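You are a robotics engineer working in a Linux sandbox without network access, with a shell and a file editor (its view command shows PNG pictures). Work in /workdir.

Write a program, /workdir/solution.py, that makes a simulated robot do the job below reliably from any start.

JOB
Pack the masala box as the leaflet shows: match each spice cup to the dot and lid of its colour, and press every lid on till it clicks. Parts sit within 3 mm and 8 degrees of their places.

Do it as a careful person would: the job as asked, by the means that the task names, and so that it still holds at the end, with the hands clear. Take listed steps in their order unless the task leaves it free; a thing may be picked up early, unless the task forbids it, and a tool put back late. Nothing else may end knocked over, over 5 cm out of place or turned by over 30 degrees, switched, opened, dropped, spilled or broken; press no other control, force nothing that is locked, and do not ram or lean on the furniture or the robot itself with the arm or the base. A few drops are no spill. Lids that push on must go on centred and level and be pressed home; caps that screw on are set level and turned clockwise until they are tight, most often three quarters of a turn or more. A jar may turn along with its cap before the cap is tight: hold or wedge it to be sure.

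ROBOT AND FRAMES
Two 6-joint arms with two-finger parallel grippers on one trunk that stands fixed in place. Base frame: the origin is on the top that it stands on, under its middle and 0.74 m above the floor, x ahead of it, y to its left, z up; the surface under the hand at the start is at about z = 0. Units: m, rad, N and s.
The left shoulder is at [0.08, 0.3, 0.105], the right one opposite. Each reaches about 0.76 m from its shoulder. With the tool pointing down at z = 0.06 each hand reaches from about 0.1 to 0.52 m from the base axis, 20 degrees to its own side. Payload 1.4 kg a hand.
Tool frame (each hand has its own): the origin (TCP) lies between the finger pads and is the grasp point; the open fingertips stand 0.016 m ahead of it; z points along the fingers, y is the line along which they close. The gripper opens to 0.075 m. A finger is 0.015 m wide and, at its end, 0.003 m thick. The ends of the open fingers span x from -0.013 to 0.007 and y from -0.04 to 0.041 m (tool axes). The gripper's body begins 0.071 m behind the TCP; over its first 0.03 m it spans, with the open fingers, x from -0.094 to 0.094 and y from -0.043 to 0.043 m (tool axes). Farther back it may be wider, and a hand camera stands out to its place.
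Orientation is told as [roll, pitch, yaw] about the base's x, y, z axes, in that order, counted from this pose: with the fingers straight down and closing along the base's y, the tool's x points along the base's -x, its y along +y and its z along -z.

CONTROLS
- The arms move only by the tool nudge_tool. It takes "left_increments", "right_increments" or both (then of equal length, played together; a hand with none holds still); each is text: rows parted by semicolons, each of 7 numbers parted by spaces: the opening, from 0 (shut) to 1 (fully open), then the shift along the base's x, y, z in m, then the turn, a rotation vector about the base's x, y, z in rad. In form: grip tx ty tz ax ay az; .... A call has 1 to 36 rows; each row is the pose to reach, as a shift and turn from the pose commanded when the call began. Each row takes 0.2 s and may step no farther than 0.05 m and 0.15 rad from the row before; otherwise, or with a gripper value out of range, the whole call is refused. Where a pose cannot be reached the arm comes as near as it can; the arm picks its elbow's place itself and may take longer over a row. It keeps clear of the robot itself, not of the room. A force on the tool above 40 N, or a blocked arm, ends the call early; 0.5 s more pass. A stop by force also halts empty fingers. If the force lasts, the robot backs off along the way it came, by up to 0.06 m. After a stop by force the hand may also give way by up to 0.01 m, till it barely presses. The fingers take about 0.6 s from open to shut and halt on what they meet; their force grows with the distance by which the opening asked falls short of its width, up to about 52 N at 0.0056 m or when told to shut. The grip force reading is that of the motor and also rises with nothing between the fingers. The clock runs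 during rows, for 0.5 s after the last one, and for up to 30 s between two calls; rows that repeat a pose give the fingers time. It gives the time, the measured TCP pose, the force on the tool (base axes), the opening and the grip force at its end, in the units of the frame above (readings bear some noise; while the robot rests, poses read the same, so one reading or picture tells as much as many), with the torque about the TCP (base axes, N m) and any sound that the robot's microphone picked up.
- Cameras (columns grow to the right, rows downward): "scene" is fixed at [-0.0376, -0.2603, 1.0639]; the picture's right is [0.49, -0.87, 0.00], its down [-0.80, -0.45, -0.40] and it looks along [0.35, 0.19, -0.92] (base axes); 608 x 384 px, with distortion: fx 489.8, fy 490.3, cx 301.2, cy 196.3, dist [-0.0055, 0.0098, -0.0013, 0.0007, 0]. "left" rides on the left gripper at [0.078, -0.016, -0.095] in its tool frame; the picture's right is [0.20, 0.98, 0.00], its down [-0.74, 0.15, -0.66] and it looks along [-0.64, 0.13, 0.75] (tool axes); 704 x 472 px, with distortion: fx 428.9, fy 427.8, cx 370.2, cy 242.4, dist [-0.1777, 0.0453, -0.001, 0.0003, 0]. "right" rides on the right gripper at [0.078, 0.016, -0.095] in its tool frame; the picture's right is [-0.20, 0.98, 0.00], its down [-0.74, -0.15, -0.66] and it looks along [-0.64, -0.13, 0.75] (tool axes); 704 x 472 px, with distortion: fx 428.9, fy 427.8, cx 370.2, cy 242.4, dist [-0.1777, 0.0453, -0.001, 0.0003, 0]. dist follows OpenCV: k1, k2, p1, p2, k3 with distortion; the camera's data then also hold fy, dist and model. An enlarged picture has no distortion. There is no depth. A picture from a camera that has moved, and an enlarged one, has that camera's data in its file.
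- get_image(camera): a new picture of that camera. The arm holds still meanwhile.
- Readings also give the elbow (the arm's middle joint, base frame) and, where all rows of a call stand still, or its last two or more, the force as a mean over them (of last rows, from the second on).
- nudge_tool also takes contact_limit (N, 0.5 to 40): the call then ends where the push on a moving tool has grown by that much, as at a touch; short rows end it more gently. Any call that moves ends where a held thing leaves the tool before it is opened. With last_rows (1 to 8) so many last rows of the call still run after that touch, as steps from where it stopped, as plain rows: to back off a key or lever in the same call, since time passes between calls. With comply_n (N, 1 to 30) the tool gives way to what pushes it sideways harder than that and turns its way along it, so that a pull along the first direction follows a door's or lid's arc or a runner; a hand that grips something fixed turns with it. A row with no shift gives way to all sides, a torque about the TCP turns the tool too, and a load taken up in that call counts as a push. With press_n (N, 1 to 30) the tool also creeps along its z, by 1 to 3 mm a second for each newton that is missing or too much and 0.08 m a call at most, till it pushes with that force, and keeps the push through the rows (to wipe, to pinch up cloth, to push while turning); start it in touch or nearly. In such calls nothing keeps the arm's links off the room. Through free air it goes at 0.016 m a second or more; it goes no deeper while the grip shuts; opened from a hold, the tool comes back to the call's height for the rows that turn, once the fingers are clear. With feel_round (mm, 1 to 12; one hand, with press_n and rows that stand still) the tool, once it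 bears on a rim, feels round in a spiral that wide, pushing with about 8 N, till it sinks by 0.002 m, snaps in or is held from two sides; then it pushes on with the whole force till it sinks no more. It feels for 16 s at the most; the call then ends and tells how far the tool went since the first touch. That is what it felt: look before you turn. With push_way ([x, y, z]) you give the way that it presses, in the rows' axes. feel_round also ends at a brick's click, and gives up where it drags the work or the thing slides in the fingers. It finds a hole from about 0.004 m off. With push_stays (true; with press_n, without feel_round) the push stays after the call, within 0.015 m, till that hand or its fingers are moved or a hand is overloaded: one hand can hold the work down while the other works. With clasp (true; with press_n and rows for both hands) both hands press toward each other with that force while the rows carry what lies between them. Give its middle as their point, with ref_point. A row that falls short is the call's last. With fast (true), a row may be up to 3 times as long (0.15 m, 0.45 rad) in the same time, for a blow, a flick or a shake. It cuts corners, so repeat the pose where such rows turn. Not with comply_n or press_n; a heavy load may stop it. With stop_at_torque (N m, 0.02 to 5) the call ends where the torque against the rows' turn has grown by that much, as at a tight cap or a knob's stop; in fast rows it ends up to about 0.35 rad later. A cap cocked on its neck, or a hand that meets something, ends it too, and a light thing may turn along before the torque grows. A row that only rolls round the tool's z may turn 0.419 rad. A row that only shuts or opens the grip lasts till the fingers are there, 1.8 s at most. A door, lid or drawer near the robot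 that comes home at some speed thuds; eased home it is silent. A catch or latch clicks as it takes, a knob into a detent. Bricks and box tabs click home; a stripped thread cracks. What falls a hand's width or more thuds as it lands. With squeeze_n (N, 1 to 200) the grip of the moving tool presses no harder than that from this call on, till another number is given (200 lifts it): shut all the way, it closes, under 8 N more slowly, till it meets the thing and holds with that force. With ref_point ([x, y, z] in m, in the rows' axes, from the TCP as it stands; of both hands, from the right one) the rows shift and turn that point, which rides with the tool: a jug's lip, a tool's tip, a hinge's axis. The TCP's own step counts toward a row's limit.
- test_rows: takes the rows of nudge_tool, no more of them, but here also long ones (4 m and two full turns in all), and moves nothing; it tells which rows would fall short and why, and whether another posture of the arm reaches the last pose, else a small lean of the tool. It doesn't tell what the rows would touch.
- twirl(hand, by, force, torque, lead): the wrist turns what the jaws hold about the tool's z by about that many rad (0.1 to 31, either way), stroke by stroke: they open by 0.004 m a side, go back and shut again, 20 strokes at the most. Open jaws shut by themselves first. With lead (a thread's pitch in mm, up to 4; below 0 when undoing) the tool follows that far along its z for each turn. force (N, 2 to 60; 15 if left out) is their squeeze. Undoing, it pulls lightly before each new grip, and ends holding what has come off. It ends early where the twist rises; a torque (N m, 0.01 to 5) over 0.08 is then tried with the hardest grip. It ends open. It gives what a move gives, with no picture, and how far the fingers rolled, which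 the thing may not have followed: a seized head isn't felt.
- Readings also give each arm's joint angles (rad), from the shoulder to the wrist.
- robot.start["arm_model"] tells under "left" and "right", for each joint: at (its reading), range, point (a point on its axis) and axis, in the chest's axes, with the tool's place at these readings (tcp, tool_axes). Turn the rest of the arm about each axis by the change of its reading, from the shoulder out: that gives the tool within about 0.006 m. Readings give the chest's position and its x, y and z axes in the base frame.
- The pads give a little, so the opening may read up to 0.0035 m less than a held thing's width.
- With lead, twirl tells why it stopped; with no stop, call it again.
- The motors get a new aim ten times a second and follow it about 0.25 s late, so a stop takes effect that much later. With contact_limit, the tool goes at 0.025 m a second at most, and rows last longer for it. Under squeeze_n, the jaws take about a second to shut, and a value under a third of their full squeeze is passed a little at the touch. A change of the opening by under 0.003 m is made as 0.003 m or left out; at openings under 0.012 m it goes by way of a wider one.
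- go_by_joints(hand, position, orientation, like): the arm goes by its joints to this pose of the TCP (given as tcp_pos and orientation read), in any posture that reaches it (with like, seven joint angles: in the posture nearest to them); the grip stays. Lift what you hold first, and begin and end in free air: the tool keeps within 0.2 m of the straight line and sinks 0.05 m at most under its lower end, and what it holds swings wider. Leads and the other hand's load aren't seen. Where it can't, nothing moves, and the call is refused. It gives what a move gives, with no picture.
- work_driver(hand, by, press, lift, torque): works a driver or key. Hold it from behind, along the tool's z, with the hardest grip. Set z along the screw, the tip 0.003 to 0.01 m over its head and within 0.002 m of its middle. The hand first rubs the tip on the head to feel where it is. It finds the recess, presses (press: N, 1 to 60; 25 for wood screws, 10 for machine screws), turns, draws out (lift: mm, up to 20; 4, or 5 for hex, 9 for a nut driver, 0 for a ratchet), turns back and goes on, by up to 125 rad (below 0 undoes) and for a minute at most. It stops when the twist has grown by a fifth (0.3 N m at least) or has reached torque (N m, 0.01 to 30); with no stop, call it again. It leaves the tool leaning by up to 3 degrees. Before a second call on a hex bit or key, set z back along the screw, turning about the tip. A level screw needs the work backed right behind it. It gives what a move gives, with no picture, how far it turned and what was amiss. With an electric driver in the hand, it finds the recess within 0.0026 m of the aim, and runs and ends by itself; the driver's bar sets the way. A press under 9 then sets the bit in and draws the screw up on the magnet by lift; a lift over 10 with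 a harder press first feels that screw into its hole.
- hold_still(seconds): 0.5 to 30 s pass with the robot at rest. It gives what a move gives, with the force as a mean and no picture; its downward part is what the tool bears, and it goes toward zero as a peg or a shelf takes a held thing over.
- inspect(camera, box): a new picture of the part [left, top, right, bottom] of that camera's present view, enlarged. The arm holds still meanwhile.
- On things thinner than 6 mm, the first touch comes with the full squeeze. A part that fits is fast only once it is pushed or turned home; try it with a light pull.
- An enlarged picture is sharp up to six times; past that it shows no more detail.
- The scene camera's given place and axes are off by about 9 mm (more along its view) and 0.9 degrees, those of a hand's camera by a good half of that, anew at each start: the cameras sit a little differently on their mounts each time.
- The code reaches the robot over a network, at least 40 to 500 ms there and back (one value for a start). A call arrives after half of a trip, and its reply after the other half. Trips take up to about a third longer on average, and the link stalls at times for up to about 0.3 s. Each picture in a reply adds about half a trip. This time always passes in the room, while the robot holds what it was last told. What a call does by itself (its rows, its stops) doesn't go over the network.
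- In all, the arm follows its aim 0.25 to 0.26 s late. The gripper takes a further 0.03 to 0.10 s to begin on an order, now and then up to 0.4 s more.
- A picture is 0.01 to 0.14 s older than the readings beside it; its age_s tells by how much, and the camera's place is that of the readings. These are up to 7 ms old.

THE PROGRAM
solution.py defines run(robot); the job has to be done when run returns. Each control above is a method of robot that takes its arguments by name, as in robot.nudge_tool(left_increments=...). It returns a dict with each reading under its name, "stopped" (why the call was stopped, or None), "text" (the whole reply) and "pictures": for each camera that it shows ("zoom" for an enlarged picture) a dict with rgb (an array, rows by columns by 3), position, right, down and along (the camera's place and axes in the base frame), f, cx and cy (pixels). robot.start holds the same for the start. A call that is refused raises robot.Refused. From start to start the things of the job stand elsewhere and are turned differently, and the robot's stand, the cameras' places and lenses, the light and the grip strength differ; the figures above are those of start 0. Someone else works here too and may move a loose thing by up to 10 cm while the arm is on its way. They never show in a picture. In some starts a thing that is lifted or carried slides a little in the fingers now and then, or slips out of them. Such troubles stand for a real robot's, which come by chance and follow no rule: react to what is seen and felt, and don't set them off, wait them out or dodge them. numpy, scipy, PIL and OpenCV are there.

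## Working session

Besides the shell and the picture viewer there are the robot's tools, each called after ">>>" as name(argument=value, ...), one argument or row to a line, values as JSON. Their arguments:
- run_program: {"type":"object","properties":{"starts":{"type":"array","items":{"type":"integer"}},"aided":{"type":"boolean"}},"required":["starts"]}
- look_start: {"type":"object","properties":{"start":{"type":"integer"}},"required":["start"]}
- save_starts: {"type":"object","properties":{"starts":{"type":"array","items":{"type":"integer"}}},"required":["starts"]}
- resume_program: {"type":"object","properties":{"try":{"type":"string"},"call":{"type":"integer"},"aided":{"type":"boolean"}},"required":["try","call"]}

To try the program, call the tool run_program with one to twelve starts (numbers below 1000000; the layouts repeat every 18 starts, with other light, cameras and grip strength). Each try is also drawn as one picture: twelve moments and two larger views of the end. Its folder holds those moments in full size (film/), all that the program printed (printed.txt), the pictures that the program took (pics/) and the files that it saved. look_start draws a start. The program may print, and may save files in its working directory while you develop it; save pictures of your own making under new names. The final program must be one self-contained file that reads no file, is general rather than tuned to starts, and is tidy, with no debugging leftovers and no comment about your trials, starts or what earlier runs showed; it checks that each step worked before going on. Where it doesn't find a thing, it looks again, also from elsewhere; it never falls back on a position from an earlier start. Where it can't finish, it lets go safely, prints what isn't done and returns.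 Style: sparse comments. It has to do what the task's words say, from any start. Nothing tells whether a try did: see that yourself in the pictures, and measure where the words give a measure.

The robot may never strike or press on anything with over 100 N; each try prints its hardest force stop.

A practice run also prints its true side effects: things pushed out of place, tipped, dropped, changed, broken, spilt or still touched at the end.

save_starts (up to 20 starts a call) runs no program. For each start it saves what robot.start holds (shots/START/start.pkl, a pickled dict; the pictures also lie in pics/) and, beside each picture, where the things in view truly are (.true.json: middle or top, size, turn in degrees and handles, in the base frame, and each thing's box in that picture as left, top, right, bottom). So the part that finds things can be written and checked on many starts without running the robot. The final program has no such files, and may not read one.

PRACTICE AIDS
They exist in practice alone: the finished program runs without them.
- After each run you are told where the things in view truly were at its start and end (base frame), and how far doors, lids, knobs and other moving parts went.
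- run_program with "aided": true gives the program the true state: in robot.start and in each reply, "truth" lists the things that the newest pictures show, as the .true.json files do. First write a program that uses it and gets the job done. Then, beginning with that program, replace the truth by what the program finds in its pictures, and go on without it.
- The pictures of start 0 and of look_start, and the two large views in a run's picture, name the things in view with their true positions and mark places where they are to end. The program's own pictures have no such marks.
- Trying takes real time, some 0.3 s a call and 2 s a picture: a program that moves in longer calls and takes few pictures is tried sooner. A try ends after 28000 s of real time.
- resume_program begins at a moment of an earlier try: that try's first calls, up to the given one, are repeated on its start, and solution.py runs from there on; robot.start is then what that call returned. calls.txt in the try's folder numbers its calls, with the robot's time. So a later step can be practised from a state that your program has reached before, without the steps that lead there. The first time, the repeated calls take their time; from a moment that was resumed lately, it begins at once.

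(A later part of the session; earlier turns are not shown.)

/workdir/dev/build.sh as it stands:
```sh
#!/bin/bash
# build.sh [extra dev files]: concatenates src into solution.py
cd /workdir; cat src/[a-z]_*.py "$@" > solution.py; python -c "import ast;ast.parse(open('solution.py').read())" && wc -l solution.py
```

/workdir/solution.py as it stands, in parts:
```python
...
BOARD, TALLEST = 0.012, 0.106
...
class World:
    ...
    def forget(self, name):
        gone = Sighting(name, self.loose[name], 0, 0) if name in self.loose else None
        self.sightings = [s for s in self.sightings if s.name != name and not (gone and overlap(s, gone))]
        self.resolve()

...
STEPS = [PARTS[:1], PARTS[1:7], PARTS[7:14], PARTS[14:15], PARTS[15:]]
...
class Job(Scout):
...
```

```bash
cd /workdir && cat src/i_plan.py src/j_scout.py; cat dev/trace.py dev/mkresume.py; cat tmp/resume_cup.py
```

```text
# ---------------------------------------------------------------- choosing grasps

# height: of the pads on the part; approach, release: openings; hover, entry: heights over the part's place;
# slide: how freely a picture may move the part between the pads.
Grip = namedtuple('Grip', 'height width approach release squeeze hover entry slide')
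GRIPS = {'cup': Grip(0.024, 0.052, 0.07, 0.057, 25, 0.046, 0.009, 0.006),
         'lid': Grip(0.0195, 0.014, 0.036, 0.028, 40, 0.014, 0.009, 0.006),
         'jar': Grip(0.0485, 0.014, 0.036, 0.028, 200, 0.046, 0.009, 0.006),
         'cover': Grip(0.046, 0.027, 0.05, 0.045, 200, 0.02, 0.012, 0.006),
         'spoon': Grip(0.078, 0.025, 0.045, 0.042, 20, 0.033, 0.028, 0.00005)}
LEANS = np.radians(grid([-72, -58, -45, -32, -20, -8, 5, 13, 20, 26, 32, 42, 52, 64, 78], [0]))
SPOON_LEANS = np.radians(grid([-8, 2, 12, 22], [-24, -12, 0, 12, 24]))
STANDING = np.radians([-30, 38])
LOOK = shift(0, 0, -0.055)
Plan = namedtuple('Plan', 'cost arm lean yaw spot', defaults=(None,) * 4)


def grasp(kind, yaw, lean):
    """The tool's pose in a part's axes; lean is its pitch and roll."""
    R = rz(yaw) @ rx(lean[1]) @ tool_axes(0, lean[0])
    return pose(R, GRIPS[kind].height * UP - R @ PAD)


def first_lift(kind):
    return 0.032 if kind == 'spoon' else 0.018


def rate(arm, kind, P, S, leans, hover=None, shunned=()):
    """For each lean, the cost and the yaw of the best way to take a part at P, or to lower it there from hover."""
    grip, facing = GRIPS[kind], heading(arm.hand, P[:3, 3]) - np.arctan2(P[1, 0], P[0, 0])
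    span = 110 if tilt(P) < 0.7 else 180
    yaws = np.zeros(1) if kind == 'spoon' else facing + np.radians(np.arange(-span, span + 1, 10))
    T = np.array([[P @ grasp(kind, yaw, lean) for yaw in yaws] for lean in leans])
    if hover is None:
        ease = arm.model.ease(np.array([T, lifted(T, first_lift(kind)), T @ LOOK])).min(0)
        checks = [(grip.approach, T), (grip.approach, T @ shift(0, 0, -0.02)), (OPEN, T @ LOOK)]
    else:
        ease = arm.model.ease(np.array([T, lifted(T, max(hover, 0.022))])).min(0)
        checks = [(grip.release, T), (grip.release, lifted(T, 0.015))]
    room, ok = np.full(ease.shape, -1.0), ease > 0.02
    if ok.any():
        room[ok] = np.min([clearance(hull(arm.hand, width), poses[ok], S) for width, poses in checks], 0)
    cost = (3 * ramp(ease, 0.2, 0.02) ** 2 + 4 * ramp(room, 0.01, 0.001) ** 2 + 0.3 * abs(yaws - facing)
            + 2 * norm(leans - [0.25, 0])[:, None])
    for hand, bad in shunned:
        alike = (norm(T[..., :3, 3] - bad[:3, 3]) < 0.02) & ((T[..., :3, :3] * bad[:3, :3]).sum((-1, -2)) > 2.85)
        cost += 3 * alike * (hand == arm.hand)
    cost[room <= 0.001] = np.inf
    return cost.min(1), yaws[cost.argmin(1)]


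def rate_place(world, arm, name, leans):
    """A hand that leans far over tends to shove the box as it presses a lid."""
    cost, yaw = rate(arm, name[0], world.goal(name), world.obstacles(name), leans, GRIPS[name[0]].hover)
    cost += 4 * (name[0] == 'lid') * ramp(leans[:, 0], 0.48, 0.55)
    return np.where((leans[:, 0] > -0.25) & (leans[:, 0] < STANDING[1]), cost, np.inf), yaw


def rate_spot(world, arm, name, leans, spot):
    """A steeply held part is set down leaning a little, and rights itself."""
    return rate(arm, name[0], spot, world.obstacles(name), np.clip(leans, *STANDING), 0.02)


def likely_spots(world, name, arms, near, count=6):
    """A few free spots, well apart, that these arms reach easily."""
    free = world.free_spots(name)
    rank = ramp(free[:, 3], 0.05, 0.012) + norm(free[:, :2] - near[:2]) + norm(free[:, :2] - world.box[:2, 3])
    for arm in arms:
        rank += 10 * np.maximum(abs(norm(free[:, :2] - [0.06, 0.3 * SIDE[arm.hand]]) - 0.32) - 0.08, 0)
    for _ in range(min(count, len(free))):
        spot = shift(*free[rank.argmin(), :3])
        rank[norm(free[:, :2] - spot[:2, 3]) < 0.04] += 100
        yield spot


def make_plan(world, arms, name, shunned):
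    """The best grasp that takes a part to its place or, failing that, to a spot from which one does."""
    kind, P, S = name[0], world.loose[name], world.obstacles(name)
    leans = SPOON_LEANS if kind == 'spoon' else LEANS
    picks = {arm: rate(arm, kind, P, S, leans, None, shunned) for arm in arms}
    places = {arm: rate_place(world, arm, name, leans)[0] for arm in arms}

    def best(arm, after, spot=None):
        cost = picks[arm][0] + after
        return Plan(cost.min(), arm, leans[cost.argmin()], picks[arm][1][cost.argmin()], spot)

    plans = [best(arm, places[arm]) for arm in arms]
    giver, taker = min(arms, key=lambda arm: picks[arm][0].min()), min(arms, key=lambda arm: places[arm].min())
    least = picks[giver][0].min() + places[taker].min() + 3
    if kind != 'spoon' and min(plan.cost for plan in plans) > least:
        for near in {giver, taker}:
            for spot in likely_spots(world, name, {giver, near}, P[:3, 3], 4):
                onward = (rate(taker, kind, spot, S, leans)[0] + places[taker]).min()
                plans.append(best(giver, rate_spot(world, giver, name, leans, spot)[0] + min(onward, 12) + 2, spot))
    return min(plans, key=lambda plan: plan.cost)


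# ---------------------------------------------------------------- getting to know the table

Shot = namedtuple('Shot', 'arm joints tool fit')
ANYWHERE = np.array([[0.15, -0.5], [0.65, 0.5]])
# Distance, slant and turns of the calibration pictures, for one attempt after another.
FIRST_LOOKS = [(0.23, 0.6, (-1.2, 0, 1.2)), (0.27, 0.45, (-0.9, -0.3, 0.3, 0.9)), (0.2, 0.7, (-1.5, -0.5, 0.5, 1.5))]


def on_board(T):
    return pose(rz(np.arctan2(T[1, 0], T[0, 0])), [*T[:2, 3], BOARD])


def spot_box(view, low, high, packed=(), others=NOTHING):
    """The box's fit, searched for over an area. A hand's camera may be nearer or farther than its readings say."""
    score, T = find_box(view, low, high, packed)
    if score < 2:
        return Fit(T)
    if norm(T[:3, 3] - view.eye) > 0.6:
        return fit(view, box_shape(packed), T, 0.02, (0.01, 0.01, 0.003), (3, 2, 1.5, 1.2), others)
    starts = [shift(*nearer * (view.eye - T[:3, 3])) @ T for nearer in (0, -0.05, 0.05, 0.1, 0.15)]
    fits = [fit(view, box_shape(packed), start, 0.1, 0.02, (8, 6, 4, 3, 2, 1.5, 1.2), others) for start in starts]
    return max(fits, key=lambda f: f.quality + 0.02 * (f is fits[0]))


def calibrate(arms, shots, box):
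    """Fits the arms' models and the box's pose to all pictures of the box; returns that pose and the shots that agree."""
    noise = np.diag(np.repeat([0.001, 0.0004], 3) ** 2)
    weights = [np.linalg.inv(np.linalg.cholesky(np.linalg.inv(s.fit.info + np.eye(6)) + noise)) for s in shots]

    def unpack(x):
        models = {arm: Model(arm.hand, Model.MEAN + Model.SPREAD * y) for arm, y in zip(arms, x[3:].reshape(2, -1))}
        return moved(box, 0.01 * np.r_[0, 0, x[:3], 0]), models

    def misfit(x):
        T, models = unpack(x)
        gaps = [w @ between(s.fit.T, s.tool @ inv(models[s.arm].tool(s.joints)) @ T) for s, w in zip(shots, weights)]
        return np.r_[np.ravel(gaps), x[3:]]

    result = least_squares(misfit, np.zeros(3 + 2 * len(Model.MEAN)), loss='soft_l1', f_scale=2)
    box, models = unpack(result.x)
    for arm in arms:
        arm.model = models[arm]
    return box, [s for k, s in enumerate(shots) if abs(result.fun[6 * k:6 * k + 6]).max() < 8]


class Scout:
    def __init__(self, robot):
        self.link = Link(robot)
        self.arms = [Arm(self.link, hand) for hand in SIDE]
        self.out = set(self.arms)
        self.world = None
        self.search = None
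        self.first_looks = cycle(FIRST_LOOKS)

    def obstacles(self):
        return self.world.obstacles() if self.world else slab(TALLEST)

    def clear(self, keep=None):
        """Takes the hands, all but one, to their resting places."""
        for arm in self.arms:
            if arm in self.out and arm is not keep:
                arm.travel(arm.rest_pose(), self.obstacles())
        self.out = {keep}

    def look(self, arm, T):
        """A picture from this pose, or None if there is no way to it."""
        if T is None:
            return None
        self.clear(arm)
        arm.opening = OPEN
        way = arm.way_to(T, self.obstacles())
        if way is None:
            return None
        arm.follow(way)
        return arm.snap()

    def viewpoint(self, target, distance, slant, turn=0.0):
        """The hand that best shows a target, and its pose."""
        found = {arm: arm.viewpoint(np.asarray(target), self.obstacles(), distance, slant, turn) for arm in self.arms}
        arm = min(self.arms, key=lambda arm: found[arm][0] + 0.3 * (arm not in self.out))
        return arm, found[arm][1]

    def tour(self, count, near=None):
        """Hands and poses that show the table between them, the surroundings of a point first."""
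        world = self.world
        xs, ys = (np.arange(a, b, 0.02) for a, b in zip(world.low, world.high))
        cells = grid(xs, ys, [0.03])
        off = abs(cells[:, :2] - world.box[:2, 3] - BOARD_MIDDLE) - BOARD_HALF
        interest = ramp(off.max(1), 0.1, 0.0) ** 2 * (norm(cells[:, :2] - world.box[:2, 3]) > 0.1)
        if near is not None:
            interest += 6 * np.exp(-0.5 * (norm(cells[:, :2] - near[:2]) / 0.08) ** 2)
        options = [arm.outlooks(cells.reshape(len(xs), -1, 3), self.obstacles()) for arm in self.arms]
        arms = [arm for arm, (poses, _) in zip(self.arms, options) for _ in poses]
        poses, shown = (np.concatenate(column) for column in zip(*options))
        stops = []
        for _ in range(count):
            k = np.argmax(shown @ interest)
            stops.append((arms[k], poses[k]))
            interest *= 1 - 0.9 * shown[k]
            shown[norm(poses[:, :3, 3] - poses[k, :3, 3]) < 0.06] *= 0.5
        return stops

    def box_pictures(self, afar):
        if afar and self.world is None:
            yield View(self.link.robot.start['pictures']['scene'])
        if afar:
            self.clear()
            yield View(self.link.picture('scene'))
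        for y in (-0.1, 0.1, 0.3, -0.3):
            yield self.look(*self.viewpoint([0.4, y, BOARD], 0.33, 0.6))

    def search_box(self, packed=(), afar=True):
        """Only a camera that looks into the box from high enough can tell it from loose parts."""
        for view in filter(None, self.box_pictures(afar)):
            classify(view, find_grey([view]))
            found = spot_box(view, *ANYWHERE, packed)
            if found.quality > 0.45 and found.seen > 0.6 and unit(view.eye - found.T[:3, 3])[2] > 0.45:
                return on_board(found.T)
        raise Mishap('the box is not to be seen')

    def survey(self):
        """Calibrates both hands on the box and takes stock of the parts. A second attempt leaves the scene camera out."""
        for arm in self.arms:
            arm.model = Model(arm.hand)
        first, self.world = self.world is None, None
        self.world = world = World(self.search_box(afar=first))
        shots, photos, (distance, slant, turns) = [], {}, next(self.first_looks)
        for arm in sorted(self.arms, key=lambda arm: SIDE[arm.hand] * world.box[1, 3]):
            stops = [arm.viewpoint(world.box[:3, 3], self.obstacles(), distance, slant, turn)[1] for turn in turns]
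            photos[arm] = [view.photo for T in stops if (view := self.look(arm, T))]
            shots = self.learn(arm, photos[arm], shots)
        stops = self.tour(24)
        for arm, T in sorted(stops[:8], key=lambda stop: (stop[0] not in self.out, abs(stop[1][1, 3]))):
            if view := self.look(arm, T):
                photos[arm].append(view.photo)
        for arm in self.arms:
            shots = self.learn(arm, photos[arm], shots)
        world.fixed = fixtures(world.box)
        for arm in self.arms:
            for photo in photos[arm]:
                world.observe(arm.develop(photo), 0.5)
        self.search = stops[8:]
        for name in PARTS:
            self.find(name)
        world.surveyed = True

    def learn(self, arm, photos, shots):
        """Calibrates a hand's camera and arm from its photos, and returns the shots with its own renewed."""
        if len(photos) < 2:
            raise Mishap('a hand has no view of the box')
        views = [View(photo.picture) for photo in photos[:4]]
        arm.mount, arm.grey = find_mount(arm.hand, views), find_grey(views)
        centre = self.world.box[:2, 3]
        fits = [spot_box(arm.develop(photo), centre - 0.08, centre + 0.08) for photo in photos]
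        mine = [Shot(arm, photo.joints, arm.model.tool(photo.joints), f) for photo, f in zip(photos, fits)
                if f.quality > 0.5 and f.seen > 0.5]
        self.world.box, shots = calibrate(self.arms, [s for s in shots if s.arm is not arm] + mine, self.world.box)
        if sum(s.arm is arm for s in shots) < 2:
            raise Mishap('the pictures of the box do not agree')
        return shots

    def see_box(self, view, others=NOTHING):
        """The box's pose as this picture shows it, or None."""
        world, shape = self.world, box_shape(self.world.packed)
        others = np.vstack([others, *(solids(body_of(name), T) for name, T in world.loose.items())])

        def better(old, T):
            new = fit(view, shape, T, (0.004, 0.004, 0.012), (0.003, 0.003, 0.0015), others=others)
            return new if new.seen > 0.07 and new.quality > old.quality else old

        found = better(Fit(world.box), world.box)
        if found.quality < 0.42:
            found = better(found, slide_match(view, shape, world.box, 0.02, others)[1])
        if found.quality < 0.33:
            wide = spot_box(view, world.box[:2, 3] - 0.13, world.box[:2, 3] + 0.13, world.packed, others)
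            found = better(found, on_board(wide.T))
        for _ in range(2):
            if norm((found.T - world.box)[:2, 3]) > 0.0015:
                found = better(found, on_board(found.T))
        if found.quality < 0.28 or found.quality < 0.5 - found.seen:
            return None
        world.box = on_board(found.T)
        world.see_play(view, found.T, others)
        return found.T

    def find_box_again(self):
        for turn in (0, 0.8, -0.8):
            view = self.look(*self.viewpoint(self.world.box[:3, 3] + 0.02 * UP, 0.26, 0.5, turn))
            if view and self.see_box(view) is not None:
                return view
            if turn > 0:
                self.world.box = self.search_box(self.world.packed)
        raise Mishap('the box is not to be seen')

    def find(self, name):
        """Looks for a part whose place isn't known: where it was last, then all over. A search that has
        turned up a false lead goes on where it left off."""
        world, last = self.world, self.world.last_seen.get(name)
        if name not in world.loose and self.search is None:
            self.search = [] if last is None else [self.viewpoint(last, 0.26, 0.45, turn) for turn in (0, 0.8, -0.8)]
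            self.search += self.tour(16, last)
        while name not in world.loose and self.search:
            view = self.look(*self.search.pop(0))
            if view:
                world.observe(view, 0.5, name)
        return name in world.loose




# dev tracing
import time as _time, pickle as _pickle, functools as _ft
np.set_printoptions(precision=1,suppress=True,linewidth=200)
_LOG=[]; _ST=[]; _NP=[0]; _J=[None]
def _mm(x): return np.round(np.asarray(x)*1e3,1)
def _clock(): return '%6.1f'%_J[0].link.reply['clock']
def _wrap(owner,name,after):
    f=getattr(owner,name) if isinstance(owner,type) else owner[name]
    def g(*a,**k):
        r=f(*a,**k); after(r,*a,**k); return r
    if isinstance(owner,type): setattr(owner,name,g)
    else: owner[name]=g
def _act(r,self,control,**k):
    _LOG.append((control,k,{a:b for a,b in r.items() if a!='pictures'}))
    h=[x for x in SIDE if x+'_increments' in k]
    ex=[l for l in r['text'].split('\n') if not l.startswith(('left_','right_','chest','clock','stop')) and 'joints allow' not in l]
    opt={a:b for a,b in k.items() if 'increments' not in a}
    if ex or r['stopped'] or opt:
        print(_clock(),'#%d'%len(_LOG),opt,r['stopped'],ex,*([np.array(r[h[0]+'_ft_force']),'w',_mm(r[h[0]+'_width']),r[h[0]+'_grasp_force']] if h else []))
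def _pic(self,camera):
    R=self.robot.get_image(camera=camera); r=R['pictures'][camera]
    _LOG.append(('get_image',camera,dict(r,rgb=None),R.get('truth'))); _NP[0]+=1
    if R.get('truth') and _NOW[0] and _NOW[0][0]=='spoon':
        print('   truth',[(t['name'],t['centre'],t['yaw'],t['tilt'],t.get('foot_top_z')) for t in R['truth'] if t['name'] in ('spice spoon','masala box')])
    return r
_wrap(Link,'act',_act); Link.picture=_pic
def _f(f): return 'q%.2f s%.2f p%.2f'%(f.quality,f.seen,f.proof)
_wrap(globals(),'calibrate',lambda r,*a:print(_clock(),'calibrate',len(a[1]),_mm(r[0][:3,3]),np.degrees(np.arctan2(r[0][1,0],r[0][0,0])).round(1),len(r[1])))
_wrap(globals(),'make_plan',lambda p,w,arms,n,sh:print(_clock(),'PLAN',n,_mm(w.loose[n][:3,3]),'t%.0f'%np.degrees(tilt(w.loose[n])),'%.1f'%p.cost,p.arm.hand,np.degrees([*p.lean,p.yaw]).round(),None if p.spot is None else _mm(p.spot[:3,3])))
_F=[None]
def _keep(f,*a,**k): _F.append(f)
_wrap(globals(),'fit',_keep)
def _load(f,self,arm,view,*a):
    T=inv(arm.T)@f.T; g=apply(T,GRIPS[arm.load.name[0]].height*UP)-PAD
    print(_clock(),'#%d'%len(_LOG),'load',arm.load.name[0],_f(f),'pt',_mm(g),'lean',np.degrees(arm.lean),'w',_mm(arm.width))
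_wrap(Job,'see_load',_load)
_sb=Scout.see_box
def _see_box(self,view,others=NOTHING):
    _ST.append(('box',len(_LOG),self.world.box,set(self.world.packed),dict(self.world.loose),others))
    old=self.world.box; del _F[:]; r=_sb(self,view,others); print(_clock(),'box',_f(max(_F,key=lambda f:f.quality)),len(_F),None if r is None else _mm(between(old,r))); return r
Scout.see_box=_see_box
def _sits(r,f,name,box):
    off=inv(box@shift(*place_of(name)))@f.T
    print(_clock(),'#%d'%len(_LOG),'SITS' if r else 'NOTSIT',name,_f(f),_mm(apply(off,.025*UP)-.025*UP),'tilt',np.degrees(rotvec(off[:3,:3])))
_wrap(globals(),'sits',_sits)
_wrap(Arm,'lower',lambda r,*a:print(_clock(),'  lowered, left',_mm(r)))
class Mishap(Mishap):
    def __init__(self,m): super().__init__(m); print(_clock(),'#%d'%len(_LOG),'MISHAP',_NOW[0],m[:70])
_NOW=[None]; _pk=Job.pack
def _pack(self,name): _NOW[0]=name; return _pk(self,name)
Job.pack=_pack
_wrap(World,'observe',lambda f,self,v,reach,w=None:w and print(_clock(),'#%d'%len(_LOG),'observe',w,f and (_f(f),_mm(f.T[:3,3]).tolist(),round(np.degrees(tilt(f.T))))))
def _settle(r,self,T,point=np.zeros(3),within=0.0007,tries=3):
    print(_clock(),'#%d'%len(_LOG),'  settled',_mm(apply(self.T,point)-apply(T,point)),_mm(between(T,self.T)[:3]))
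_wrap(Arm,'settle',_settle)
_wrap(Scout,'survey',lambda r,self:print(_clock(),'surveyed; missing',[n for n in PARTS if n not in self.world.loose],'cpu %.0f'%_time.process_time()))
import sys as _sys
_out=open('trace.txt','w'); _print=print
def print(*a):
    _print(*a,file=_out,flush=True)
    if any(k in str(x) for x in a for k in ('MISHAP','Stopped','Not done','end cpu')): _print(*a)
def run(robot):
    _J[0]=job=Job(robot)
    try: job.run()
    finally:
        print(_clock(),'end cpu %.0f pics %d calls %d packed %d'%(_time.process_time(),_NP[0],len(_LOG),len(job.world.packed) if job.world else -1))
        _pickle.dump((_LOG,[(a.hand,a.model.x,a.mount,a.grey) for a in job.arms],job.world and job.world.box,_ST),open('log.pkl','wb'))
# mkresume.py RUN NPACKED : writes tmp/resume.py, which restores the calibration and goes on from part NPACKED
import sys,pickle,base64
L,A,box=pickle.load(open('/workdir/runs/%s/log.pkl'%sys.argv[1],'rb'))[:3]
open('/workdir/tmp/resume.py','w').write('''
import base64 as _b
def _resume(self):
    A,box=_pickle.loads(_b.b64decode(%r))
    self.link.robot.start.setdefault('pictures',{})
    for c in ('left','right'): self.link.robot.start['pictures'][c]=self.link.picture(c)
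    for arm,(h,x,m,g) in zip(self.arms,A): arm.model,arm.mount,arm.grey=Model(h,x),m,g
    self.world=w=World(box); w.packed=set(PARTS[:%d]); w.surveyed=len(w.packed)>=15
    w.last_seen[('spoon',None)]=box[:3,3]+[-.16,-.36,0]
    if not w.surveyed:
        for arm,T in sorted(self.tour(8),key=lambda s:s[0].hand):
            v=self.look(arm,T)
            if v: w.observe(v,.5)
        w.surveyed=True
Job.survey=_resume
'''%(base64.b64encode(pickle.dumps((A,box))),int(sys.argv[2])))

import base64 as _b
def _resume(self):
    A,box=_pickle.loads(_b.b64decode(b'gASVLgQAAAAAAABdlCgojARsZWZ0lIwWbnVtcHkuX2NvcmUubXVsdGlhcnJheZSMDF9yZWNvbnN0cnVjdJSTlIwFbnVtcHmUjAduZGFycmF5lJOUSwCFlEMBYpSHlFKUKEsBSxOFlGgFjAVkdHlwZZSTlIwCZjiUiYiHlFKUKEsDjAE8lE5OTkr/////Sv////9LAHSUYolDmNnPmepPM4M/j2Jql5ZidT/1bmzLCxt3PxES2D3v/6O/dVwkq0GNmT/Ibv9o5H6FP+QsdOQ0sUO/jTAGpCl2jb+fEgS4LKcgv4C9J+fTokg/hZMNYRoDYb9LwxM2iYVDP2W0bXR7tyo/vk/43QXGMT/mzczKlmLZPi1CNLVPLAS/G/BmLwM2Gr8I4eYzydNjv+ZG+q7Uq4w/lHSUYmgEaAdLAIWUaAmHlFKUKEsBSwRLBIaUaBGJQ4C6S3HfohjKP83Dgm8pzOe/eBRSR9df5L9YPLCA2x2yP/obfvnOU+8/rpqCDc9Ywz/bU/MEH4fBP8H9/d3z/o6/DGNfkuXvdr9UDGhn6dbkvzdPRHCMSOg/lh0fKScOt78AAAAAAAAAAAAAAAAAAAAAAAAAAAAAAAAAAAAAAADwP5R0lGJoBGgHSwCFlGgJh5RSlChLAUsChZRoEYlDEGg1HNCrs6I/WK1a+NuAoz+UdJRidJQojAVyaWdodJRoBGgHSwCFlGgJh5RSlChLAUsThZRoEYlDmPmQHQxbK3w/DcWyvTTmej+1DjZmp7x6P/DsO54UWHu/bazopXVKoj8jZfrjEWKDPz1SBkPEBlk/GR/j9TXej7+02/msSCwaP/M2XLmQsH0/8GypsCoDYT/AVb3jfwT4Pjz3JmWumzo/N/PE6K/w176SC+1e6F2hvr1jKF38HjS/UBhe3/sWED9o6C9b4Cpiv5009ybJkI4/lHSUYmgEaAdLAIWUaAmHlFKUKEsBSwRLBIaUaBGJQ4Bb7FWs97DJv8FegCu4gue/dm/cRIS85L/paCJizwO1PwzV+/VEWe8/XetR3G95w7+Sh5pKdsLAvwOKbzp+TYc/iUAWpheZY79NDlfdwiflv1jQN8VhAug/l9jT9N06tr8AAAAAAAAAAAAAAAAAAAAAAAAAAAAAAAAAAAAAAADwP5R0lGJoBGgHSwCFlGgJh5RSlChLAUsChZRoEYlDEAi4w3lnUao/4Gs5MxXxpz+UdJRidJRlaARoB0sAhZRoCYeUUpQoSwFLBEsEhpRoEYlDgGLqVb3//+8/r8hPHGRUQD8AAAAAAAAAABSseh7969s/r8hPHGRUQL9i6lW9///vPwAAAAAAAAAAn8m+ydX1xb8AAAAAAAAAAAAAAAAAAAAAAAAAAAAA8D/6fmq8dJOIPwAAAAAAAAAAAAAAAAAAAAAAAAAAAAAAAAAAAAAAAPA/lHSUYoaULg=='))
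    self.link.robot.start.setdefault('pictures',{})
    for c in ('left','right'): self.link.robot.start['pictures'][c]=self.link.picture(c)
    for arm,(h,x,m,g) in zip(self.arms,A): arm.model,arm.mount,arm.grey=Model(h,x),m,g
    self.world=w=World(box); w.packed=set(PARTS[:12]); w.surveyed=len(w.packed)>=15
    w.last_seen[('spoon',None)]=box[:3,3]+[-.16,-.36,0]
    if not w.surveyed:
        for arm,T in sorted(self.tour(8),key=lambda s:s[0].hand):
            v=self.look(arm,T)
            if v: w.observe(v,.5)
        w.surveyed=True
Job.survey=_resume
_r0=_resume
def _resume2(self):
    _r0(self)
    w=self.world
    view=self.find_box_again()
    name=('lid','blue')
    print('loose',{k:_mm(v[:3,3]).tolist() for k,v in w.loose.items()})
    w.handled.add(name)
    self.check_cup(name,view)
    print('packed cup', ('cup','blue') in w.packed)
Job.survey=_resume2
del STEPS[3:]
```

```bash
cd /workdir && grep -n -E "1[789][0-9]\.[0-9]" runs/036_start413/calls.txt | cut -c1-160 | head -40; grep -n -B14 -A14 "slipped" runs/036_start413/trace.txt | cut -c1-220
```

```text
95:95 170.3 s nudge_tool
96:96 171.8 s nudge_tool
97:97 176.0 s nudge_tool
98:98 177.3 s nudge_tool
99:99 177.4 s get_image
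100:100 178.4 s test_rows
101:101 179.6 s nudge_tool
102:102 180.9 s nudge_tool
103:103 182.7 s nudge_tool
104:104 184.0 s nudge_tool
105:105 184.1 s get_image
106:106 185.7 s nudge_tool
107:107 186.9 s nudge_tool
108:108 189.0 s nudge_tool
109:109 189.1 s get_image
110:110 193.5 s nudge_tool
111:111 193.7 s get_image
112:112 197.4 s nudge_tool
113:113 197.5 s get_image
35- 142.7 #75 observe ('cup', 'green') ('q0.64 s1.00 p0.61', [486.8, 204.2, 11.4], 0)
36- 149.4 #80   settled [ 1.6 -0.5 -0.5] [-2.4 -4.6 -1.4]
37- 151.2 #81 {'squeeze_n': 25} None [] [-3.6  1.3 -1.6] w 51.2 24.7
38- 152.5 #83 load cup q0.66 s0.80 p0.49 pt [ 1.5  0.1 -1. ] lean [13.3 -0.2] w 51.2
39- 158.3 #86 load cup q0.70 s0.80 p0.56 pt [ 1.4  0.1 -0.9] lean [13.2 -0.1] w 51.2
40- 160.7 #88 load cup q0.74 s0.81 p0.60 pt [ 1.5  0.1 -1.1] lean [13.3 -0.1] w 51.2
41- 163.2 #89 {'contact_limit': 12} None [] [-0.4 -1.2  3.9] w 51.2 24.7
42- 163.2   lowered, left 1.1
43- 165.9 PLAN ('cup', 'green') [128.2 -77.6   0. ] t0 0.7 right [20.  0. 73.] None
44- 177.3 #96 observe ('cup', 'green') ('q0.69 s0.83 p0.62', [128.4, -80.8, -0.6], 1)
45- 180.9 #98   settled [-0.1  0.6  0.6] [2.3 2.5 0.3]
46- 182.7 #99 {'squeeze_n': 25} None [] [-0.9 -2.   0.6] w 50.5 23.7
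47- 184.0 #101 load cup q0.75 s0.78 p0.59 pt [ 0.8 -0.1 -1.7] lean [20.  0.] w 50.5
48- 185.7 #102 {} stopped in row 4 (right hand): the held thing left the tool; the commanded pose is now the measured one [] [-0.1 -0.4 -2.3] w 40.9 0.0
49: 185.7 #102 MISHAP ('cup', 'green') it slipped out of the fingers
50- 189.0 box q0.68 s0.94 p4.03 3 [-0.6  1.7  1.   0.4  0.1 -0.4]
51- 193.5 #107 observe ('cup', 'green') None
52- 197.4 #109 observe ('cup', 'green') None
53- 203.3 #111 observe ('cup', 'green') ('q0.50 s0.82 p0.15', [336.2, -245.5, 11.8], 0)
54- 203.3 PLAN ('cup', 'green') [ 336.2 -245.5   11.8] t0 0.7 right [20.  0. 11.] None
55- 207.9 #113 observe ('cup', 'green') None
56- 207.9 #113 MISHAP ('cup', 'green') it is not where it was
57- 212.2 box q0.67 s0.95 p4.03 5 [-1.8  1.4 -2.7  0.7 -1.6 -0.5]
58- 216.5 #118 observe ('cup', 'green') None
59- 222.7 #120 observe ('cup', 'green') None
60- 232.6 #123 observe ('cup', 'green') None
61- 242.7 #126 observe ('cup', 'green') None
62- 252.4 #129 observe ('cup', 'green') None
63- 259.1 #131 observe ('cup', 'green') None
```

```bash
cd /workdir && python dev/mkresume.py 036_start413 2 && cat >> tmp/resume.py <<'EOF'
_r0=_resume
def _resume2(self):
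    self.arms[1].opening=0.0
    A,box=None,None
    _r0(self)
    w=self.world
    w.handled.add(('cup','green'))
    w.forget(('cup','green'))
    w.last_seen[('cup','green')]=np.array([0.115,-0.066,BOARD])
Job.survey=_resume2
STEPS[1]=[('cup','green')]
del STEPS[2:]
EOF
dev/build.sh dev/trace.py tmp/resume.py && python -c "import ast;ast.parse(open('solution.py').read())" && echo ok
```

```text
1886 solution.py
ok
```

>>> resume_program(
  try="036_start413",
  call=107,
)

```text
start 413: the program ran to its end; ended at 366 s after 96 calls; force stops 0; side effects: none; picture: runs/037_start413/film.png
truly, at the start (base frame, m): turmeric cup middle [0.495, 0.1, 0.03], turned -90.0 degrees; chilli cup middle [0.37, 0.315, 0.03], turned -77.0 degrees; fennel cup middle [0.503, 0.201, 0.03], turned 110.0 degrees; salt cup middle [0.412, 0.121, 0.03], turned -173.0 degrees; mustard cup middle [0.419, 0.221, 0.03], turned -82.0 degrees; cumin cup middle [0.305, 0.1, 0.03], turned -90.0 degrees; coriander cup middle [0.328, 0.188, 0.03], turned 7.0 degrees; spice spoon middle [0.271, -0.43, 0.059], turned -90.0 degrees; spice cup lid middle [0.208, 0.003, 0.022], turned 85.0 degrees; spice cup lid middle [0.221, 0.189, 0.025], turned -108.0 degrees; spice cup lid middle [0.395, -0.265, 0.025], turned -162.0 degrees; spice cup lid middle [0.265, -0.34, 0.025], turned -90.0 degrees; spice cup lid middle [0.287, -0.256, 0.025], turned 157.0 degrees; spice cup lid middle [0.284, 0.32, 0.025], turned -82.0 degrees; spice cup lid middle [0.269, -0.159, 0.025], turned 53.0 degrees; masala box lid middle [0.448, -0.438, 0.041], turned -5.0 degrees
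truly, at the end (base frame, m): turmeric cup middle [0.431, -0.07, 0.034], turned -111.0 degrees; chilli cup middle [0.431, -0.133, 0.034], turned -150.0 degrees; fennel cup middle [0.485, -0.101, 0.034], turned -20.0 degrees; salt cup middle [0.412, 0.121, 0.03], turned -173.0 degrees; mustard cup middle [0.419, 0.221, 0.03], turned -82.0 degrees; cumin cup middle [0.305, 0.1, 0.03], turned -90.0 degrees; spice spoon middle [0.271, -0.43, 0.059], turned -90.0 degrees; spice cup lid middle [0.208, 0.003, 0.022], turned 85.0 degrees; spice cup lid middle [0.221, 0.189, 0.025], turned -108.0 degrees; spice cup lid middle [0.395, -0.265, 0.025], turned -162.0 degrees; spice cup lid middle [0.265, -0.34, 0.025], turned -90.0 degrees; spice cup lid middle [0.287, -0.256, 0.025], turned 157.0 degrees; spice cup lid middle [0.284, 0.32, 0.025], turned -82.0 degrees; spice cup lid middle [0.269, -0.159, 0.025], turned 53.0 degrees; masala box lid middle [0.448, -0.438, 0.041], turned -5.0 degrees; spice parts board middle [0.38, -0.07, 0.017], turned -90.0 degrees
 273.2 #37 MISHAP ('cup', 'green') the spot is taken
 365.7 end cpu 30 pics 27 calls 93 packed 3
```

```bash
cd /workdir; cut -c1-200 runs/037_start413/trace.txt
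```

```text
 242.6 #24 observe ('cup', 'green') ('q0.65 s0.90 p0.60', [131.5, -68.2, 27.7], 90)
 242.6 PLAN ('cup', 'green') [131.5 -68.2  27.7] t90 8.2 left [ -72.    0. -366.] [282.6  20.6  12. ]
 254.7 #28 observe ('cup', 'green') ('q0.60 s0.84 p0.47', [132.3, -68.0, 28.1], 90)
 259.1 #31   settled [ 0.4  0.7 -0.2] [-0.  -5.2  1.7]
 261.1 #32 {'squeeze_n': 25} None [] [-0.9  3.3 -0.8] w 50.5 24.0
 262.4 #34 load cup q0.60 s0.86 p0.34 pt [ 2.3  0.1 -0.3] lean [-69.8   0.1] w 50.5
 273.2 #37 load cup q0.60 s0.85 p0.34 pt [ 2.4 -0.1 -0.5] lean [-70.    0.3] w 50.5
 273.2 #37 MISHAP ('cup', 'green') the spot is taken
 274.9 #39 load cup q0.63 s0.85 p0.39 pt [ 2.3 -0.1 -0.4] lean [-69.9   0.4] w 50.5
 285.8 #43 load cup q0.59 s0.85 p0.34 pt [ 2.2 -0.2 -0.2] lean [-69.8   0.6] w 50.5
 288.2 #45 load cup q0.59 s0.85 p0.34 pt [ 2.4 -0.2 -0.5] lean [-70.    0.7] w 50.5
 290.5 #46 {'contact_limit': 12} None [] [ 0.1 -0.2  0.5] w 50.5 23.8
 290.5   lowered, left 1.3
 299.1 box q0.67 s1.00 p0.56 5 [ 3.6  3.8 -5.2  1.9  3.2 -0.7]
 299.1 PLAN ('cup', 'green') [362.6 375.6   0. ] t0 2.8 left [13.  0. 14.] [122.6  80.6   0. ]
 303.7 #53 observe ('cup', 'green') ('q0.71 s0.83 p0.63', [362.1, 386.7, -0.5], 0)
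 307.8 #55   settled [-0.1  0.   0.9] [-0.2  1.8  4.5]
 309.8 #56 {'squeeze_n': 25} None [] [0.2 0.2 0.3] w 50.5 24.3
 311.0 #58 load cup q0.67 s0.78 p0.49 pt [-0.3  0.1 -0.6] lean [11.8 -0. ] w 50.5
 316.9 #61 load cup q0.72 s0.77 p0.55 pt [-0.7  0.1 -0.6] lean [13.  -0.2] w 50.5
 319.3 #63 load cup q0.76 s0.78 p0.58 pt [-0.5  0.1 -0.8] lean [13.1 -0.2] w 50.5
 321.6 #64 {'contact_limit': 12} None [] [ 0.2 -1.2  4.1] w 50.5 24.3
 321.6   lowered, left 1.3
 324.1 PLAN ('cup', 'green') [122.6  80.6   0. ] t0 0.7 right [20.  0. 81.] None
 335.4 #71 observe ('cup', 'green') ('q0.69 s0.83 p0.61', [123.3, 78.9, -0.3], 0)
 339.2 #73   settled [-0.   0.1 -0.6] [ 0.4 -2.3 -0.8]
 341.1 #74 {'squeeze_n': 25} None [] [0.3 0.8 1. ] w 50.8 24.6
 342.3 #76 load cup q0.72 s0.79 p0.60 pt [ 1.2 -0.1 -2.3] lean [20. -0.] w 50.8
 348.0 #79 load cup q0.70 s0.78 p0.56 pt [ 1.  -0.2 -2. ] lean [19.9 -0.3] w 50.8
 348.0 box q0.80 s0.08 p0.10 3 [-6.2  3.8 -1.2 -1.   0.2 -0.8]
 349.3 #81 load cup q0.72 s0.78 p0.54 pt [ 1.1 -0.2 -2.1] lean [19.9 -0.2] w 50.8
 349.3 box q0.74 s0.32 p0.21 3 [-6.5  1.5 -0.4 -0.1  0.3 -0.4]
 354.7 #86   settled [ 0.9  0.4 -0.1] [ 0.3 -6.  -0.7]
 356.2 #87 {'contact_limit': 12} None [] [1.1 0.6 0.3] w 50.8 24.4
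 356.2   lowered, left 1.6
 359.9 box q0.74 s0.41 p0.27 3 [-6.7  2.3  0.2 -0.2 -0.1 -0.1]
 359.9 #91 SITS ('cup', 'green') q0.43 s0.88 p0.20 [-0.6  0.7  0.6] tilt [-0.1  0.4  0. ]
 365.7 end cpu 30 pics 27 calls 93 packed 3
```

View /workdir/runs/037_start413/film.png

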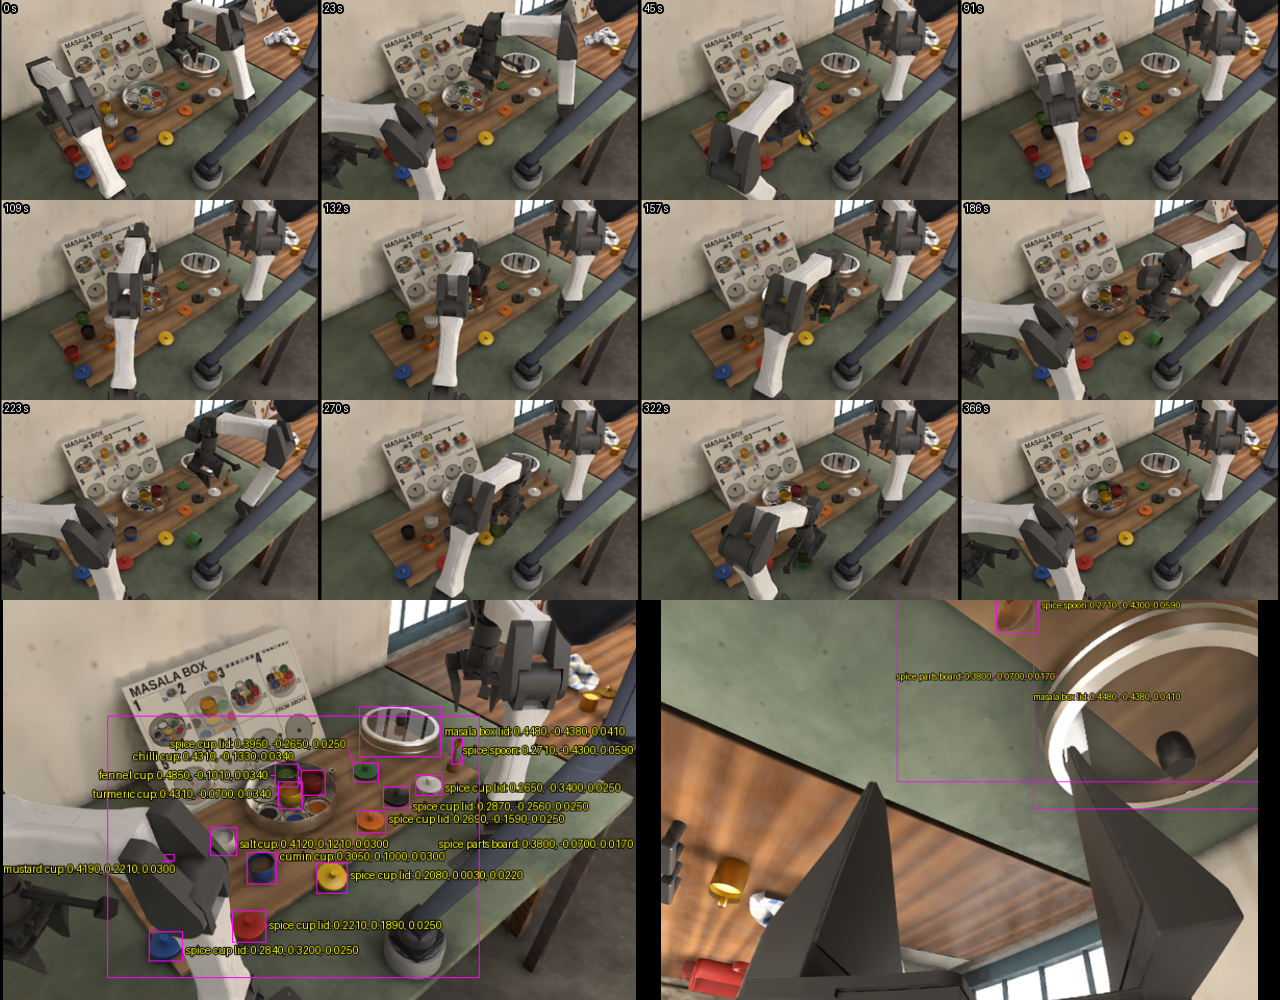

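```bash
cd /workdir && rm -rf tmp/src_037 && cp -r src tmp/src_037 && dev/build.sh dev/trace.py
```

```text
1859 solution.py
```

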